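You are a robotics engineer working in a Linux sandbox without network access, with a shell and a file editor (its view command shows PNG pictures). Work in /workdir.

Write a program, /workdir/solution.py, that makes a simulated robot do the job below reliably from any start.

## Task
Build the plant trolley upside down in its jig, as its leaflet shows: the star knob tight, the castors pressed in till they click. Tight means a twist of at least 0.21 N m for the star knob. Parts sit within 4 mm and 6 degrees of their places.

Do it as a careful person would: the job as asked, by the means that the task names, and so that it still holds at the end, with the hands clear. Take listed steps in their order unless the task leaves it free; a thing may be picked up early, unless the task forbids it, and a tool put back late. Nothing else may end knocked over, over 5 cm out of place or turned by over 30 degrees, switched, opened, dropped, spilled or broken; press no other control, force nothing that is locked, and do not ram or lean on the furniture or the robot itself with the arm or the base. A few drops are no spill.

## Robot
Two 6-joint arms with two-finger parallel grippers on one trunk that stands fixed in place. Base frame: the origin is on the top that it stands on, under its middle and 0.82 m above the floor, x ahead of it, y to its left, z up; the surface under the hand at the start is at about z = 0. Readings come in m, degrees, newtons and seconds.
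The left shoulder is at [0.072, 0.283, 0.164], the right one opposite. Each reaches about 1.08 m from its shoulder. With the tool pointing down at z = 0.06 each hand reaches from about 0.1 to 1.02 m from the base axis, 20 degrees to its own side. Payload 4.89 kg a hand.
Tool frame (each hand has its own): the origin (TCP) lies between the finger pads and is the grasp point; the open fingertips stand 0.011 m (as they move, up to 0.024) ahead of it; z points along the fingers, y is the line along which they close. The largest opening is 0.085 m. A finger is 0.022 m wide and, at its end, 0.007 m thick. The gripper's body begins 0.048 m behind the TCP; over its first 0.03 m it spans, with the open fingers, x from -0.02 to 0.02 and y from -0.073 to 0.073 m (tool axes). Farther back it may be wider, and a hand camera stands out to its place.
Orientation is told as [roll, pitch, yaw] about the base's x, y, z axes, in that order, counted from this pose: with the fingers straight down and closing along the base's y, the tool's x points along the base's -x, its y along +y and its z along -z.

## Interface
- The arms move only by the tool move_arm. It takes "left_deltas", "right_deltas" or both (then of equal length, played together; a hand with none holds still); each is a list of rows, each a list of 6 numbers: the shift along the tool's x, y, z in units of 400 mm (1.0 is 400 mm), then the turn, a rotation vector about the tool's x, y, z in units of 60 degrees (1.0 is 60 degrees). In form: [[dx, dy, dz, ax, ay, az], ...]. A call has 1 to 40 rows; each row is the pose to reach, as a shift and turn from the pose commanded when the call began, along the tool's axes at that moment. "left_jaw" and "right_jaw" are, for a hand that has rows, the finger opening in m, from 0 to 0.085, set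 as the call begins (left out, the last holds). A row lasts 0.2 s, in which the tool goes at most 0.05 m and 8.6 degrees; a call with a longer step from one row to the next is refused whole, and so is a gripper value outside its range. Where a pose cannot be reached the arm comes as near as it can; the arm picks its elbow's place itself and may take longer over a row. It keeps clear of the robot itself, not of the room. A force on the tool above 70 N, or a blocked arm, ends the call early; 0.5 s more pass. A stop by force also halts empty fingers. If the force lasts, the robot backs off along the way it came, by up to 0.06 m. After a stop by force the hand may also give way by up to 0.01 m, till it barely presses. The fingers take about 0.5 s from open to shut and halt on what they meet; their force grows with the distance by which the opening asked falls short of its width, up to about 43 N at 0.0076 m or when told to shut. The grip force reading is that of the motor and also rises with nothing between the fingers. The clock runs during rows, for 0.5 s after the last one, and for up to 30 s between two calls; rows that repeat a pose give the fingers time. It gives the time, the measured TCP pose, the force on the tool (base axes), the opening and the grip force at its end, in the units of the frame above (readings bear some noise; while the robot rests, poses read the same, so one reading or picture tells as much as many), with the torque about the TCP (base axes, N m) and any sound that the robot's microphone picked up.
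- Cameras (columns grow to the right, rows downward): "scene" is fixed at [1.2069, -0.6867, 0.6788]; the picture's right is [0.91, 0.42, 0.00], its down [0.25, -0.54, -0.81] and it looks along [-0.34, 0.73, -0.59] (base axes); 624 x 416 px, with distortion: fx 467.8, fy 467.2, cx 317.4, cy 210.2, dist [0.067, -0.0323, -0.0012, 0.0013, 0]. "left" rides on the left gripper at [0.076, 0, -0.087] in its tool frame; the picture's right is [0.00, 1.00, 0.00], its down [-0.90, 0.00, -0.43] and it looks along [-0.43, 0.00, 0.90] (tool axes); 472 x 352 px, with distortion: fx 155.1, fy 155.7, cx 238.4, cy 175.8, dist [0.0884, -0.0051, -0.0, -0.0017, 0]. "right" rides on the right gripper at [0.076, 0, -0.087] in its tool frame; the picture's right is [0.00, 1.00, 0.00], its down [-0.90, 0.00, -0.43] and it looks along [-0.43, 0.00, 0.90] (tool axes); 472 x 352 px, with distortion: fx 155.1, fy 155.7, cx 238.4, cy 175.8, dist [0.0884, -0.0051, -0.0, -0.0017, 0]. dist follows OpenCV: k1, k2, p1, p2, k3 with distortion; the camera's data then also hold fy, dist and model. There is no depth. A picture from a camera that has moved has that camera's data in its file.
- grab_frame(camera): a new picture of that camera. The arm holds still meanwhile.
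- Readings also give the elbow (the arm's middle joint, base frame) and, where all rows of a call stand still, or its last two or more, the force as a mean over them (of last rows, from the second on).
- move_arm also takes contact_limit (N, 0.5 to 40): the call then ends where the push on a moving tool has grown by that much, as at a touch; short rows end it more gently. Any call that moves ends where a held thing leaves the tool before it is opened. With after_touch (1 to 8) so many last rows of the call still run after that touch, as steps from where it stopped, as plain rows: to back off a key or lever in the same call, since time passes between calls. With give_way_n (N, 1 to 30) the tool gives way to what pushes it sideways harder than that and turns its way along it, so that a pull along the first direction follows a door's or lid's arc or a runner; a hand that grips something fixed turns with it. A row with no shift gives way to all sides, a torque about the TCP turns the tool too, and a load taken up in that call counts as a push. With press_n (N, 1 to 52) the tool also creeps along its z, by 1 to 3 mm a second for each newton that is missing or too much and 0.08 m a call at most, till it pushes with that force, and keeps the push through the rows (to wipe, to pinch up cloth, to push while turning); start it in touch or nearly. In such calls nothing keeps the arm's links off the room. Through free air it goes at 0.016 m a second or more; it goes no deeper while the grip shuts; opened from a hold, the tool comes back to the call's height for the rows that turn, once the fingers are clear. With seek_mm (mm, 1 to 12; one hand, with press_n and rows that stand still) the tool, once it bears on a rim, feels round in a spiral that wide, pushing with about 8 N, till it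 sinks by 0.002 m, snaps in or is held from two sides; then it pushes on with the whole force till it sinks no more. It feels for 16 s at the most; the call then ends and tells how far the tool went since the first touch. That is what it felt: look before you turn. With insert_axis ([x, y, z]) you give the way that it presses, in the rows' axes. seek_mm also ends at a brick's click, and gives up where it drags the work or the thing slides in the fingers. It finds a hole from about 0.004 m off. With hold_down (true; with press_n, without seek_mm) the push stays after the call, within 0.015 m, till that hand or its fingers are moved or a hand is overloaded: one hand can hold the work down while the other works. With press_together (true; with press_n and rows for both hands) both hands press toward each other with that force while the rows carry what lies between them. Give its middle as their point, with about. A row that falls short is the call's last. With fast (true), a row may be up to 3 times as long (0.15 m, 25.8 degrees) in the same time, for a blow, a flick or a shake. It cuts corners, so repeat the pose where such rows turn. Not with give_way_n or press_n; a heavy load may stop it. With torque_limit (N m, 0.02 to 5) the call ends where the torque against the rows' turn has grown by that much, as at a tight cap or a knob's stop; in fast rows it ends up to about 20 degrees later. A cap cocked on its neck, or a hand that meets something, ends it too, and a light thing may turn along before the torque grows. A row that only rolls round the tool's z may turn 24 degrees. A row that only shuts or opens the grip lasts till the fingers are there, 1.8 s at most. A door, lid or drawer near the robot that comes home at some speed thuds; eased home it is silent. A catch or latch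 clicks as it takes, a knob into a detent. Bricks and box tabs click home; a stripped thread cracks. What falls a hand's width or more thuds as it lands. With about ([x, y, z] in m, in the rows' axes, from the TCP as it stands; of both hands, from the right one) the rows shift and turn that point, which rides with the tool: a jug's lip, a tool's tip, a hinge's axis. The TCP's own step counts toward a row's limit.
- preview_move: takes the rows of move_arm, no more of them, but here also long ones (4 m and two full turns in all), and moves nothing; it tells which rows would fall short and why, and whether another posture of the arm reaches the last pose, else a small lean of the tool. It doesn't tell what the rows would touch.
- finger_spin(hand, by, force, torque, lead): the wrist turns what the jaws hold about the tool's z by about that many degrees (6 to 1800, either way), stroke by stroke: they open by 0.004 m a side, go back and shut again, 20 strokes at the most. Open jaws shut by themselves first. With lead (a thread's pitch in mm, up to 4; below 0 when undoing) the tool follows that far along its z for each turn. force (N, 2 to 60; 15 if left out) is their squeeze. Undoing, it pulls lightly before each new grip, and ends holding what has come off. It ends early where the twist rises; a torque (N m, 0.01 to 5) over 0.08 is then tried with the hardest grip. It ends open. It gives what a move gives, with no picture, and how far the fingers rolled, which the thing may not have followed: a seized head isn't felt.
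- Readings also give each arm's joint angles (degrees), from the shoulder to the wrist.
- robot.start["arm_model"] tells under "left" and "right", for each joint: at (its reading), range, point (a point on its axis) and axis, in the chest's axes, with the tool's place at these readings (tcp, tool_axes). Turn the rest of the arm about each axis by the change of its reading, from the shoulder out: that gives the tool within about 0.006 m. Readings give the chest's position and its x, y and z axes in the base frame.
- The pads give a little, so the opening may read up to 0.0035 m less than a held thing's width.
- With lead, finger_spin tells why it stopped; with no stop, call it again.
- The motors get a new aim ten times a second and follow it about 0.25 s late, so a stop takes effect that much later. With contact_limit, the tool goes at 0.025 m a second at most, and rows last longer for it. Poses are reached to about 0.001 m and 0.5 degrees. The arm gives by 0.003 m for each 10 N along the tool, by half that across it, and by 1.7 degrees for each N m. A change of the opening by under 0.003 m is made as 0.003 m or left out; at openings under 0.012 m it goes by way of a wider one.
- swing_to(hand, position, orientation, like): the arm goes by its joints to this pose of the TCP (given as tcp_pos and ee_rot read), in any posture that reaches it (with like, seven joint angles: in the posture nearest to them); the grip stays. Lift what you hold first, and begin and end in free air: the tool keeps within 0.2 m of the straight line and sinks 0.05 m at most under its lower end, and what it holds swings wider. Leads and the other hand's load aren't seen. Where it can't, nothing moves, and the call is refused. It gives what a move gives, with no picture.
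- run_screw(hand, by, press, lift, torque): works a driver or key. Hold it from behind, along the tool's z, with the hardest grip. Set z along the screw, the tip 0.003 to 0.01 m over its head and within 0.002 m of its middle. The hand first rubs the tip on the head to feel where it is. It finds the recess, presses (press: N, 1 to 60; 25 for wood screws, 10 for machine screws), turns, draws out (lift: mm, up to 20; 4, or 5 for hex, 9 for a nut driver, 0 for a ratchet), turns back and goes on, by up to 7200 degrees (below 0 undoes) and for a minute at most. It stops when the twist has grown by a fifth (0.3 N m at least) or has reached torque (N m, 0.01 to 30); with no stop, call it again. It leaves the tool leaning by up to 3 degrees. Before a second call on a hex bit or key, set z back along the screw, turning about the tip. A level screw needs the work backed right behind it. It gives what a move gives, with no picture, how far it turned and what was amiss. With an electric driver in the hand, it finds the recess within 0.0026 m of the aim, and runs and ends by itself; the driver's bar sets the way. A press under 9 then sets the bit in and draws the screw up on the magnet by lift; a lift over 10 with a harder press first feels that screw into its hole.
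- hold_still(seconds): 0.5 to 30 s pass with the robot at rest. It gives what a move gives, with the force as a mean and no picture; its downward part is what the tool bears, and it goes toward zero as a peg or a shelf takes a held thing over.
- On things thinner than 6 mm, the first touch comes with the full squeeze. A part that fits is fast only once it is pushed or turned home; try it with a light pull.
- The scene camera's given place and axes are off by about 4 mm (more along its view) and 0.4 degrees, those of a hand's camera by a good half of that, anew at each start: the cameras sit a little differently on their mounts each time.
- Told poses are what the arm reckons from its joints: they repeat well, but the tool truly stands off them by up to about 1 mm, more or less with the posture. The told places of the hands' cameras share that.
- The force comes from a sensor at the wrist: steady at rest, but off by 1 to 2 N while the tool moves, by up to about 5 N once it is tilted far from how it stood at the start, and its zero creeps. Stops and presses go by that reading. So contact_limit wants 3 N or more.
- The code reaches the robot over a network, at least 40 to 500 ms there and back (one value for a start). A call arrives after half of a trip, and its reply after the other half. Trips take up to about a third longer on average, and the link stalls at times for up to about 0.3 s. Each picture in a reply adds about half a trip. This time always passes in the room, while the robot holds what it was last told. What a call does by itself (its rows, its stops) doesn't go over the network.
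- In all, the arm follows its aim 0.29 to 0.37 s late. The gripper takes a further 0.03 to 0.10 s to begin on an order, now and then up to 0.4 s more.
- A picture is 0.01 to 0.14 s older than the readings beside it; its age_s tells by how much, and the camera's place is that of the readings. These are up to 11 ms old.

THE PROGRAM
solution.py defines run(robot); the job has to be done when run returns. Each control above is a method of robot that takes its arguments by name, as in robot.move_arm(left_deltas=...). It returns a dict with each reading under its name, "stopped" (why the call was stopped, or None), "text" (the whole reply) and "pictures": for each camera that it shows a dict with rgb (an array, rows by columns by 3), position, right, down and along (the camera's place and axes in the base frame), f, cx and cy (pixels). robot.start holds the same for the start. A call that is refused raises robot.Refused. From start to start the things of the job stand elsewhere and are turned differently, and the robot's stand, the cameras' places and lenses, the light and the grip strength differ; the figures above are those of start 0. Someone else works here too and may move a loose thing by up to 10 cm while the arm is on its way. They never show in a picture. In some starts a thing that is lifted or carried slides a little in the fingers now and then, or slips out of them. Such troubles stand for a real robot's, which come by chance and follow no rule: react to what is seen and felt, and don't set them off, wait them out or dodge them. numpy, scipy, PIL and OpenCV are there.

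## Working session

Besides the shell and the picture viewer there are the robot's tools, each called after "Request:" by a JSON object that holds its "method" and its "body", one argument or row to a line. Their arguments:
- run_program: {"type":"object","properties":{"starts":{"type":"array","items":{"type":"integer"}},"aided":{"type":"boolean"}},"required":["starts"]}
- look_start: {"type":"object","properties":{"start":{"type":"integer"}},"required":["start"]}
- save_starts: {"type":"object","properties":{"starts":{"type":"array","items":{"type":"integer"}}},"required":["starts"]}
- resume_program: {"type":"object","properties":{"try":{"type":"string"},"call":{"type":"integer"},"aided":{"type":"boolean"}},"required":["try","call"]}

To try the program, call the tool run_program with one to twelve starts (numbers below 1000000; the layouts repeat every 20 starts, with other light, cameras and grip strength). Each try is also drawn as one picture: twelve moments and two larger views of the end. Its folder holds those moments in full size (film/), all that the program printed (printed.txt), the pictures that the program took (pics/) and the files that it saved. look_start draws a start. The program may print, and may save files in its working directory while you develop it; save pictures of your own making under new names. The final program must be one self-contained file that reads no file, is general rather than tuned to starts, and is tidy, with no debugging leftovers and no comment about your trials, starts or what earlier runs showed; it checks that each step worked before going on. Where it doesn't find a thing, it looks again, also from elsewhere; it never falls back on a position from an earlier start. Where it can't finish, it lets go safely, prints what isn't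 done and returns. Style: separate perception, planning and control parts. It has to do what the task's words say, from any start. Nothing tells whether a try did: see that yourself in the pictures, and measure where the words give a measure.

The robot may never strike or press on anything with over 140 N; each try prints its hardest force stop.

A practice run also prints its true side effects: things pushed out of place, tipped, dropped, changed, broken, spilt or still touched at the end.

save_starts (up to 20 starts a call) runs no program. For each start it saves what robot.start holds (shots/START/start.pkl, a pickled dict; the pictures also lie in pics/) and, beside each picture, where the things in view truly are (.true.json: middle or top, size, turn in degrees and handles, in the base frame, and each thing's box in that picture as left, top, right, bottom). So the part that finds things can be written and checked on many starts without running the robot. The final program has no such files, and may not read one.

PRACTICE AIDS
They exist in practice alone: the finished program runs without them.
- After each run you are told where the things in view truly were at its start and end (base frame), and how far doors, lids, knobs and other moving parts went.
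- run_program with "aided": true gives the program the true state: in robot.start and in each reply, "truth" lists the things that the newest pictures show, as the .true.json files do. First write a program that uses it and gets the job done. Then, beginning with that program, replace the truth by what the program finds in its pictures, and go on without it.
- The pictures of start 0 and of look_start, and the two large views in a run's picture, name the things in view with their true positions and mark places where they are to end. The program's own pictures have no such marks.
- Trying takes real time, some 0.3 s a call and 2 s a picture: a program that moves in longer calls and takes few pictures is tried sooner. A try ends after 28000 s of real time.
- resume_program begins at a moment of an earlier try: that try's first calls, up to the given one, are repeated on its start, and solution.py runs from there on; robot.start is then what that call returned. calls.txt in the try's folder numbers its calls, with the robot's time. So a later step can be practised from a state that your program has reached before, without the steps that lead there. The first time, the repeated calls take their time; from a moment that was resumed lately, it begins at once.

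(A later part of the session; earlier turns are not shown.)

```bash
cd /workdir && ls && cat build.sh && wc -l src/*.py dev/*.py && cat src/0_head.py
```

```text
__pycache__
build.sh
dev
pics
runs
shots
solution.py
src
start0
#!/bin/bash
# ./build.sh [tail files...]
cd /workdir; cat src/[0-9]_*.py "$@" > solution.py; python3 -m py_compile solution.py && wc -l solution.py
   451 src/0_head.py
   558 src/1_perception.py
   352 src/2_planning.py
   174 src/3_control.py
   337 src/4_job.py
    61 dev/base.py
    33 dev/e1.py
    34 dev/e2.py
    54 dev/e3.py
    11 dev/e4.py
    45 dev/e5.py
    27 dev/e6.py
     6 dev/ed.py
    32 dev/geo.py
    15 dev/held.py
    46 dev/kin.py
    44 dev/lib.py
    16 dev/mont.py
    15 dev/p1.py
    13 dev/p2.py
    14 dev/p3.py
    37 dev/p4.py
    17 dev/p5.py
    15 dev/p6.py
    20 dev/p7.py
    26 dev/p8.py
     9 dev/q1.py
    11 dev/q10.py
     7 dev/q11.py
    14 dev/q12.py
     9 dev/q13.py
     8 dev/q2.py
    51 dev/q3.py
    18 dev/q4.py
     7 dev/q5.py
    21 dev/q6.py
    16 dev/q7.py
    28 dev/q8.py
    12 dev/q9.py
     9 dev/r1.py
     7 dev/r2.py
    22 dev/r3.py
    30 dev/r4.py
     9 dev/r5.py
    45 dev/r6.py
    10 dev/r7.py
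    12 dev/r8.py
    29 dev/reg.py
    17 dev/show.py
    24 dev/t1.py
    16 dev/t2.py
    18 dev/t3.py
    12 dev/t4.py
    12 dev/t5.py
   111 dev/tail.py
    47 dev/tail_drop.py
    10 dev/tail_survey.py
  3104 total
"""Builds the plant trolley upside down in its jig.

The file has five parts: geometry, the kit's shapes, perception, planning and control.
The job at its end strings them together. Lengths are in m, angles in degrees, forces in N,
and a pose is a 4 x 4 matrix in the robot's base frame.
"""
import contextlib
import copy
import functools
import itertools
from dataclasses import dataclass, field, replace

import cv2
import numpy as np
from scipy.optimize import least_squares
from scipy.spatial import ConvexHull, KDTree
from scipy.spatial.transform import Rotation


# ======================================================================================
# Geometry
# ======================================================================================

UP = np.array([0.0, 0.0, 1.0])
FINGERS_DOWN = np.diag([-1.0, 1.0, -1.0, 1.0])
inverse = np.linalg.inv
length = np.linalg.norm


def frame(x=0.0, y=0.0, z=0.0, yaw=0.0, pitch=0.0, roll=0.0):
    pose = np.eye(4)
    pose[:3, :3] = Rotation.from_euler('xyz', [roll, pitch, yaw], degrees=True).as_matrix()
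    pose[:3, 3] = x, y, z
    return pose


def place(pose):
    return pose[..., :3, 3]


def heading(pose):
    return np.degrees(np.arctan2(pose[1, 0], pose[0, 0]))


def tilt(pose):
    return np.degrees(np.arccos(np.clip(pose[2, 2], -1, 1)))


def levelled(pose):
    return frame(*place(pose), yaw=heading(pose))


def shifted(pose, shift):
    moved = pose.copy()
    moved[..., :3, 3] += shift
    return moved


def twisted(pose, twist):
    """The pose moved by a shift and a rotation vector along its own axes; for many twists, many poses."""
    twist = np.asarray(twist, float)
    step = np.tile(np.eye(4), twist.shape[:-1] + (1, 1))
    step[..., :3, :3] = Rotation.from_rotvec(twist[..., 3:]).as_matrix()
    step[..., :3, 3] = twist[..., :3]
    return pose @ step


def turned(pose, turns):
    return pose @ np.array([frame(yaw=turn) for turn in turns])


def twist_between(first, second):
    step = inverse(first) @ second
    return np.r_[place(step), Rotation.from_matrix(step[:3, :3]).as_rotvec()]


def carried(pose, points):
    """Points given in a pose's own axes, in the axes of its parent."""
    return np.asarray(points) @ np.swapaxes(pose[..., :3, :3], -1, -2) + place(pose)[..., None, :]


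def unit(vectors):
    return vectors / np.maximum(length(vectors, axis=-1, keepdims=True), 1e-12)


def wrapped(angle):
    return (angle + 180) % 360 - 180


def circle(radius, z=0.0, x=0.0, y=0.0, count=32):
    angles = np.linspace(0, 2 * np.pi, count, endpoint=False)
    return np.c_[x + radius * np.cos(angles), y + radius * np.sin(angles), np.full(count, z)]


def cylinder(radius, low, high, x=0.0, y=0.0):
    return np.vstack([circle(radius, low, x, y), circle(radius, high, x, y)])


def cuboid(low, high, steps=(2, 2, 2)):
    return np.array(list(itertools.product(*map(np.linspace, low, high, steps))))


def crosses(points, eye, planes, grow=0.0, nearest=0.0):
    """Which lines of sight from points to an eye pass through a convex solid."""
    outside = points @ planes[:, :3].T + planes[:, 3] - grow
    rate = (eye - points) @ planes[:, :3].T
    at = -outside / np.where(np.abs(rate) < 1e-12, 1e-12, rate)
    enters = np.where(rate < -1e-12, at, -np.inf).max(axis=1)
    leaves = np.where(rate >= -1e-12, at, np.inf).min(axis=1)
    return np.maximum(enters, nearest) < np.minimum(leaves, 1.0)


def all_round(count):
    """Directions spread evenly over a sphere."""
    z, angles = np.linspace(-1, 1, count), np.arange(count) * np.pi * (3 - np.sqrt(5))
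    return np.c_[np.sqrt(1 - z * z) * np.cos(angles), np.sqrt(1 - z * z) * np.sin(angles), z]


@dataclass
class Box:
    pose: np.ndarray
    half: np.ndarray

    @staticmethod
    def around(pose, low, high):
        low, high = np.array(low), np.array(high)
        return Box(pose @ frame(*(low + high) / 2), (high - low) / 2)

    def distance(self, points):
        beyond = np.abs((points - place(self.pose)) @ self.pose[:3, :3]) - self.half
        return length(np.maximum(beyond, 0), axis=-1) + np.minimum(beyond.max(axis=-1), 0)


# ======================================================================================
# The kit and the gripper
# ======================================================================================

# Colour directions in which a shape stands out from what surrounds it.
GREENER = (-0.5, 1.0, -0.5)
REDDER = (0.9, 0.2, -0.4)
BLUER = (-0.7, 0.0, 0.7)
LIGHTER = (0.58, 0.58, 0.58)
DARKER = (-0.58, -0.58, -0.58)
ANY = (0.0, 0.0, 0.0)


class Piece:
    """A convex solid or a flat mark of a part: its stuff, and the contrast that its outline shows."""

    def __init__(self, cloud, stuff=None, contrast=None, hole=False):
        self.cloud, self.stuff, self.contrast, self.hole = np.asarray(cloud, float), stuff, contrast, hole
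        _, extents, axes = np.linalg.svd(self.cloud - self.cloud[0], full_matrices=False)
        self.solid, self.normal = extents[2] > 1e-6, axes[2]
        self.planes = np.unique(ConvexHull(self.cloud).equations.round(7), axis=0) if self.solid else None


def surface_points(pieces, count=4000):
    """Points spread over the outside of a part's solids, with their normals and the stuff at each."""
    solids = [piece for piece in pieces if piece.solid]
    hulls = [ConvexHull(piece.cloud) for piece in solids]
    corners = np.vstack([hull.points[hull.simplices] for hull in hulls])
    areas = length(np.cross(corners[:, 1] - corners[:, 0], corners[:, 2] - corners[:, 0]), axis=1)
    faces = np.searchsorted(np.cumsum(areas), (np.arange(count) + 0.5) / count * areas.sum())
    points = np.einsum('ij,ijk->ik', np.random.default_rng(0).dirichlet(np.ones(3), count), corners[faces])
    normals = np.vstack([hull.equations[:, :3] for hull in hulls])[faces]
    stuffs = np.concatenate([[piece.stuff] * hull.nsimplex for piece, hull in zip(solids, hulls)])[faces]
    bare = np.all([((points + 1e-4 * normals) @ piece.planes[:, :3].T + piece.planes[:, 3]).max(axis=1) > 0
                   for piece in solids], axis=0)
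    return points[bare], normals[bare], stuffs[bare]


class Appearance:
    """A few points of a part's surface, and how much area each of them shows to an eye in any direction."""

    DIRECTIONS = all_round(400)

    def __init__(self, pieces, count=260):
        points, normals, stuffs = surface_points(pieces)
        chosen, gaps = [], np.full(len(points), np.inf)
        for _ in range(count):
            chosen.append(gaps.argmax())
            gaps = np.minimum(gaps, length(points - points[chosen[-1]], axis=1))
        shares = np.bincount(KDTree(points[chosen]).query(points)[1], minlength=count) / len(points)
        self.points, self.stuffs, normals = points[chosen], stuffs[chosen], normals[chosen]
        self.areas = 4 * shares * np.maximum(self.DIRECTIONS @ normals.T, 0)
        for piece in pieces:
            if piece.solid:
                self.areas *= [~crosses(self.points + 0.0005 * normals, eye, piece.planes) for eye in self.DIRECTIONS]
            elif piece.hole:
                away = self.points - piece.cloud.mean(axis=0)
                self.areas[:, (length(away, axis=1) < np.ptp(piece.cloud[:, 0]) / 2) & (np.abs(away[:, 2]) < 1e-4)] *= -1


@dataclass(eq=False)
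class Kind:
    """A kind of part. Its origin lies on its axis, and z points up when it is fitted."""
    name: str
    pieces: list
    turns: tuple = (0,)         # turns about z that leave it the same
    count: int = 1
    stands: float = 0.0         # height of the origin over the board as the kit is laid out
    droop: float = 0.0          # how far it leans as it is laid out
    patches: tuple = ()         # what gives it away: a stuff, how large a patch of it shows, and at what z
    width: float = 0.0          # between the finger pads, which close along its y
    grasps: tuple = ()          # where the fingers may end: along x, and their lowest corner's depth under the origin
    bite: float = 1.0           # how far over that corner the pads may first meet it
    pinches: tuple = ()         # ways to take it lying: a frame between the pads, which close along its y, and the width
    rests: tuple = ((0, 0),)    # roll and pitch at which it can be left on the board
    tumbles: float = 170.0      # how far it tips over when it falls
    travel: float = 0.0         # from first meeting its seat to sitting in it
    slack: float = 0.0025       # how far over its seat it may be let go

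    def __post_init__(self):
        self.cloud = np.vstack([piece.cloud for piece in self.pieces])
        self.low, self.high = self.cloud.min(axis=0), self.cloud.max(axis=0)
        self.middle = (self.low + self.high) / 2

    def appearance(self):
        return Appearance(self.pieces)

    def whole(self):
        """The same kind, known by all its edges and not just those that show best when it is upright."""
        return replace(self, pieces=[Piece(piece.cloud, piece.stuff, piece.contrast or ANY, piece.hole) for piece in self.pieces])

    def edges(self, pose):
        return self if pose[2, 2] > 0.97 else self.whole


ROUND = tuple(range(0, 360, 15))
BOARD_THICKNESS = 0.012
BEAM_HEIGHT = 0.024
BOLT_HEIGHT = 0.011             # over the beams' top
HOLE_PITCH = 0.115              # from the bolt to each castor hole
HOLE_RADIUS = 0.0077
AXLE = (0.015, 0.0, 0.0263)     # of a castor's wheels
TYRE_RADIUS, TYRE_GAP = 0.020, 0.021
JIG_BLOCKS = ((0, 0, 0.153, 0.019), (-0.059, 0, 0.012, 0.032), (0.059, 0, 0.012, 0.032))   # middles and half sizes
LEAFLET_SLOPE = 59.0
BOARD_COLOUR = (140, 163, 180)


def slab(low, high, stuff, contrast):
    """A block, known by its top face."""
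    return [Piece(cuboid(low, high, (15, 5, 2)), stuff), Piece(cuboid(high, low, (2, 2, 1)), stuff, contrast)]


def beam_pieces():
    holes = [Piece(circle(HOLE_RADIUS, x=x), 'wood', LIGHTER, hole=True) for x in (-HOLE_PITCH, HOLE_PITCH)]
    return holes + slab((-0.14, -0.022, -BEAM_HEIGHT), (0.14, 0.022, 0), 'wood', REDDER)


def washer_pieces():
    hole = [Piece(circle(0.0035, z), 'steel', ANY, hole=True) for z in (0, -0.003)]
    return hole + [Piece(cylinder(0.015, -0.003, 0), 'steel'), Piece(circle(0.015), 'steel', ANY)]


def knob_pieces():
    lobes = [cylinder(0.0048, -0.009, 0, x, y) for y, x, _ in circle(0.0124, count=5)]
    core = [cylinder(0.0132, -0.009, 0), cylinder(0.008, -0.021, -0.009)]
    return [Piece(cloud, 'green', GREENER) for cloud in lobes + core] + [Piece(circle(0.003, -0.021), 'green', GREENER, hole=True)]


def guard_pieces():
    top = cuboid((-0.022, -0.0255, -0.003), (0.0295, 0.0255, 0))
    sides = [cuboid((-0.022, 0.0225, -0.018), (0.0295, 0.0255, -0.003)) * (1, side, 1) for side in (1, -1)]
    end = cuboid((0.0255, -0.0225, -0.018), (0.0295, 0.0225, -0.003))
    return ([Piece(cloud, 'green') for cloud in [top, end] + sides] + [Piece(top[top[:, 2] == 0], 'green', GREENER)]
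            + [Piece(circle(HOLE_RADIUS, z), 'green', GREENER, hole=True) for z in (0, -0.003)])


def socket_pieces():
    bore = [Piece(circle(0.0047, z), 'white', ANY, hole=True) for z in (0, -0.026)]
    return bore + [Piece(cylinder(0.011, -0.006, 0), 'white'), Piece(cylinder(0.007, -0.026, -0.006), 'white'),
                   Piece(circle(0.011), 'white', ANY)]


def castor_pieces():
    tyre = np.vstack([cylinder(TYRE_RADIUS, 0.0112, 0.0177), cylinder(0.0193, 0.0105, 0.0184)])
    pieces = [Piece(cylinder(0.0086, 0.0015, 0.0245), 'dark', DARKER),
              Piece(cuboid((0, -0.0072, 0.012), (0.0285, 0.0072, 0.032)), 'dark', DARKER),
              Piece(cylinder(0.0085, 0, 0.0015), 'steel'),
              Piece(np.vstack([cylinder(0.0036, -0.018, 0), circle(0.002, -0.020)]), 'steel')]
    for side in (frame(*AXLE, roll=roll) for roll in (90, -90)):
        pieces += [Piece(carried(side, tyre), 'tyre', ANY), Piece(carried(side, cylinder(0.0143, 0.018, 0.019)), 'dark'),
                   Piece(carried(side, circle(0.0143, 0.019)), 'dark', DARKER)]
    return pieces


BOARD = Kind('board', slab((-0.155, -0.43, -BOARD_THICKNESS), (0.155, 0.43, 0), None, BLUER))
LEAFLET = Kind('leaflet', slab((-0.309, -0.21, -0.003), (0, 0.21, 0), None, ANY))
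HOLE = Kind('hole', [Piece(circle(HOLE_RADIUS), None, LIGHTER, hole=True)], ROUND,
            stands=BEAM_HEIGHT, patches=(('shade', 0.015, 0),))
STUDDED_BEAM = Kind('studded beam', beam_pieces(), (0, 180), stands=BEAM_HEIGHT)
CROSS_BEAM = Kind('cross beam', beam_pieces() + [Piece(circle(0.004), 'wood', LIGHTER, hole=True)], (0, 180),
                  stands=BEAM_HEIGHT, width=0.044, grasps=((-0.047, 0.019), (0.047, 0.019)), travel=BEAM_HEIGHT,
                  pinches=((frame(x=0.047, z=-0.012), 0.044),), tumbles=8.0)
WASHER = Kind('washer', washer_pieces(), ROUND, stands=0.015, patches=(('steel', 0.03, 0),),
              width=0.030, grasps=((0, 0.0058), (0, 0.0036)), bite=0.0028, travel=BOLT_HEIGHT, slack=0.005,
              pinches=((frame(z=-0.0015), 0.030), (frame(x=0.009, z=-0.0015, roll=90), 0.003)), tumbles=25.0)
KNOB = Kind('star knob', knob_pieces(), tuple(range(0, 360, 72)), stands=0.021, patches=(('green', 0.032, -0.005),),
            width=0.033, grasps=((0, 0.012),), travel=0.008,
            pinches=((frame(y=0.002, z=-0.0065, yaw=90), 0.033), (frame(z=-0.016, yaw=90), 0.016),
                     (frame(z=-0.0105, roll=90), 0.021)),
            rests=((0, 0), (60, 0), (85, 0), (180, 0)))
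GUARD = Kind('end guard', guard_pieces(), count=4, stands=0.018, patches=(('green', 0.06, -0.008),),
             width=0.051, grasps=((0.003, 0.012), (-0.006, 0.011), (-0.011, 0.009)), bite=0.005, travel=0.015,
             pinches=((frame(x=0.004, z=-0.009), 0.051), (frame(x=0.004, z=-0.002, yaw=90), 0.0515)),
             rests=((0, 0), (90, 0), (-90, 0), (0, 90), (180, 0)))
SOCKET = Kind('socket', socket_pieces(), ROUND, count=4, stands=0.028, patches=(('shade', 0.01, -0.002), ('white', 0.026, -0.004)),
              width=0.022, grasps=((0, 0.0085), (0, 0.0055)), bite=0.0025, travel=0.020, slack=0.004,
              pinches=((frame(z=-0.004), 0.022), (frame(z=-0.018), 0.014), (frame(z=-0.013, roll=90), 0.026)),
              rests=((0, 0), (0, 79), (0, 100), (0, 180)))
CASTOR = Kind('castor', castor_pieces(), count=4, stands=0.0235, droop=2.0, patches=(('dark', 0.04, 0.024),),
              width=0.038, grasps=((0.009, -0.014),), travel=0.020, slack=0.005,
              pinches=((frame(*AXLE), 0.038),) + tuple((frame(*AXLE, pitch=pitch) @ frame(y=side * 0.0145, yaw=90), 0.040)
                                                       for pitch in range(0, 180, 45) for side in (1, -1)),
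              rests=((0, -52), (0, 88), (90, 0), (-90, 0)))
LOOSE_KINDS = (CROSS_BEAM, WASHER, KNOB, GUARD, SOCKET, CASTOR)
FASTENED_KINDS = (KNOB, CASTOR)

PAD_WIDTH = 0.022
FULL_OPENING = 0.085
CAMERA_IN_TOOL = (0.076, 0.0, -0.087)


def fingertip_reach(opening):
    """How far the fingertips stand ahead of the TCP."""
    return np.interp(opening, [0.022, 0.03, 0.044, 0.055, 0.07, 0.085], [0.0243, 0.0237, 0.0223, 0.0206, 0.0165, 0.011])


def gripper_pieces(opening):
    """The gripper as its camera sees it, in the tool's axes."""
    tip, gap = fingertip_reach(opening), opening / 2
    pad = cuboid((-0.011, gap + 0.001, tip - 0.037), (0.011, gap + 0.008, tip))
    root = cuboid((-0.014, gap, tip - 0.048), (0.014, gap + 0.026, tip - 0.038))
    back = np.vstack([root, cuboid((-0.007, gap + 0.005, tip - 0.012), (0.007, gap + 0.014, tip - 0.011))])
    link = np.vstack([root, cuboid((-0.02, 0.01, -0.07), (0.02, 0.07, -0.06))])
    clouds = [cloud * (1, side, 1) for cloud in (pad, back, link) for side in (1, -1)]
    return [Piece(cloud) for cloud in clouds + [cuboid((-0.022, -0.07, -0.09), (0.022, 0.07, -0.05))]]


@dataclass(eq=False)
class Part:
    kind: Kind
    pose: np.ndarray
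    fitted: bool = False
    lost: bool = False          # its pose is only where it was last known to be
    astray: bool = False        # it has left its place in the kit
    fast: bool = False          # it has clicked in or been screwed tight
    failed: list = field(default_factory=list)      # tool poses at which it could not be taken

    @property
    def box(self):
        return Box.around(self.pose, self.kind.low, self.kind.high)

    @property
    def cloud(self):
        return carried(self.pose, self.kind.cloud)

    @property
    def middle(self):
        return place(self.box.pose)


@dataclass(eq=False)
class Seat:
    """Where a part belongs, or may wait: a pose on the part that carries it."""
    kind: Kind
    base: Part
    offset: np.ndarray
    final: bool = True

    @property
    def pose(self):
        return self.base.pose @ self.offset

    @property
    def turns(self):
        """The turns about z at which a part may be put there."""
        return ROUND if self.kind is KNOB and self.final else self.kind.turns

    def turned(self, turn):
        return replace(self, offset=self.offset @ frame(yaw=turn))

    def holds(self, part):
        """Whether a part is in this seat. A knob or a castor may have some way to go yet."""
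        misses = np.array([twist_between(pose, part.pose) for pose in turned(self.pose, self.turns)])
        if part.fast:
            return length(misses[0, :3]) < 0.008
        near = length(misses[0, :2]) < 0.003 and -0.003 < misses[0, 2] < {KNOB: 0.013, CASTOR: 0.005}.get(self.kind, 0.002)
        return near and np.degrees(length(misses[:, 3:], axis=1).min()) < (9 if self.turns is ROUND else 4)


@dataclass
class Load:
    """A part in a gripper, with its pose in the tool's axes and its width between the pads."""
    part: Part
    hold: np.ndarray
    width: float
    doubts: int = 0             # from 2 on it is not fitted from this hold, from 4 on it is put down anywhere


def fixture(pose, low, high):
    return Part(Kind('fixture', slab(low, high, 'wood', None)), pose, fitted=True)


@dataclass
class World:
    """What is known of the bench."""
    board: Part
    leaflet: Part
    parts: list = field(default_factory=list)
    fixtures: list = field(default_factory=list)

    @property
    def floor(self):
        return place(self.board.pose)[2]

    def ground(self, points):
        """The height of the board or the table under these points."""
        local = carried(inverse(self.board.pose), points)
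        return self.floor - BOARD_THICKNESS * (np.abs(local[..., :2]) > BOARD.high[:2]).any(axis=-1)

    def all(self, kind):
        return [part for part in self.parts if part.kind is kind]

    def loose(self, kind):
        return [part for part in self.all(kind) if not part.fitted]

    def things(self, without=None):
        return [part for part in self.parts if part is not without and not part.lost] + self.fixtures + [self.leaflet]

    def near(self, point, without=None):
        return [thing for thing in self.things(without) if thing.box.distance(point) < 0.15]

    def add_fixtures(self):
        """Notes the racks, the washer's post and the jig's blocks, from the parts that they hold."""
        across, along = self.board.pose[:3, :2].T
        for kind, half, margin, top in ((CASTOR, 0.019, 0.025, -0.0015), (SOCKET, 0.0175, 0.021, -0.0115), (WASHER, 0.008, 0.008, -0.003)):
            rest = sorted(self.all(kind), key=lambda part: place(part.pose) @ along)
            while rest:
                first = place(rest[0].pose)
                row = [part for part in rest if abs((place(part.pose) - first) @ across) < half]
                rest = [part for part in rest if part not in row]
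                span = (place(row[-1].pose) - first) @ along
                self.fixtures.append(fixture(frame(*first, heading(self.board.pose)),
                                             (-half, -margin, -kind.stands), (half, span + margin, top)))
        for beam, (x, y, half_x, half_y) in itertools.product(self.all(STUDDED_BEAM), JIG_BLOCKS):
            self.fixtures.append(fixture(beam.pose @ frame(x, y, -BEAM_HEIGHT), (-half_x, -half_y, 0), (half_x, half_y, 0.010)))
```

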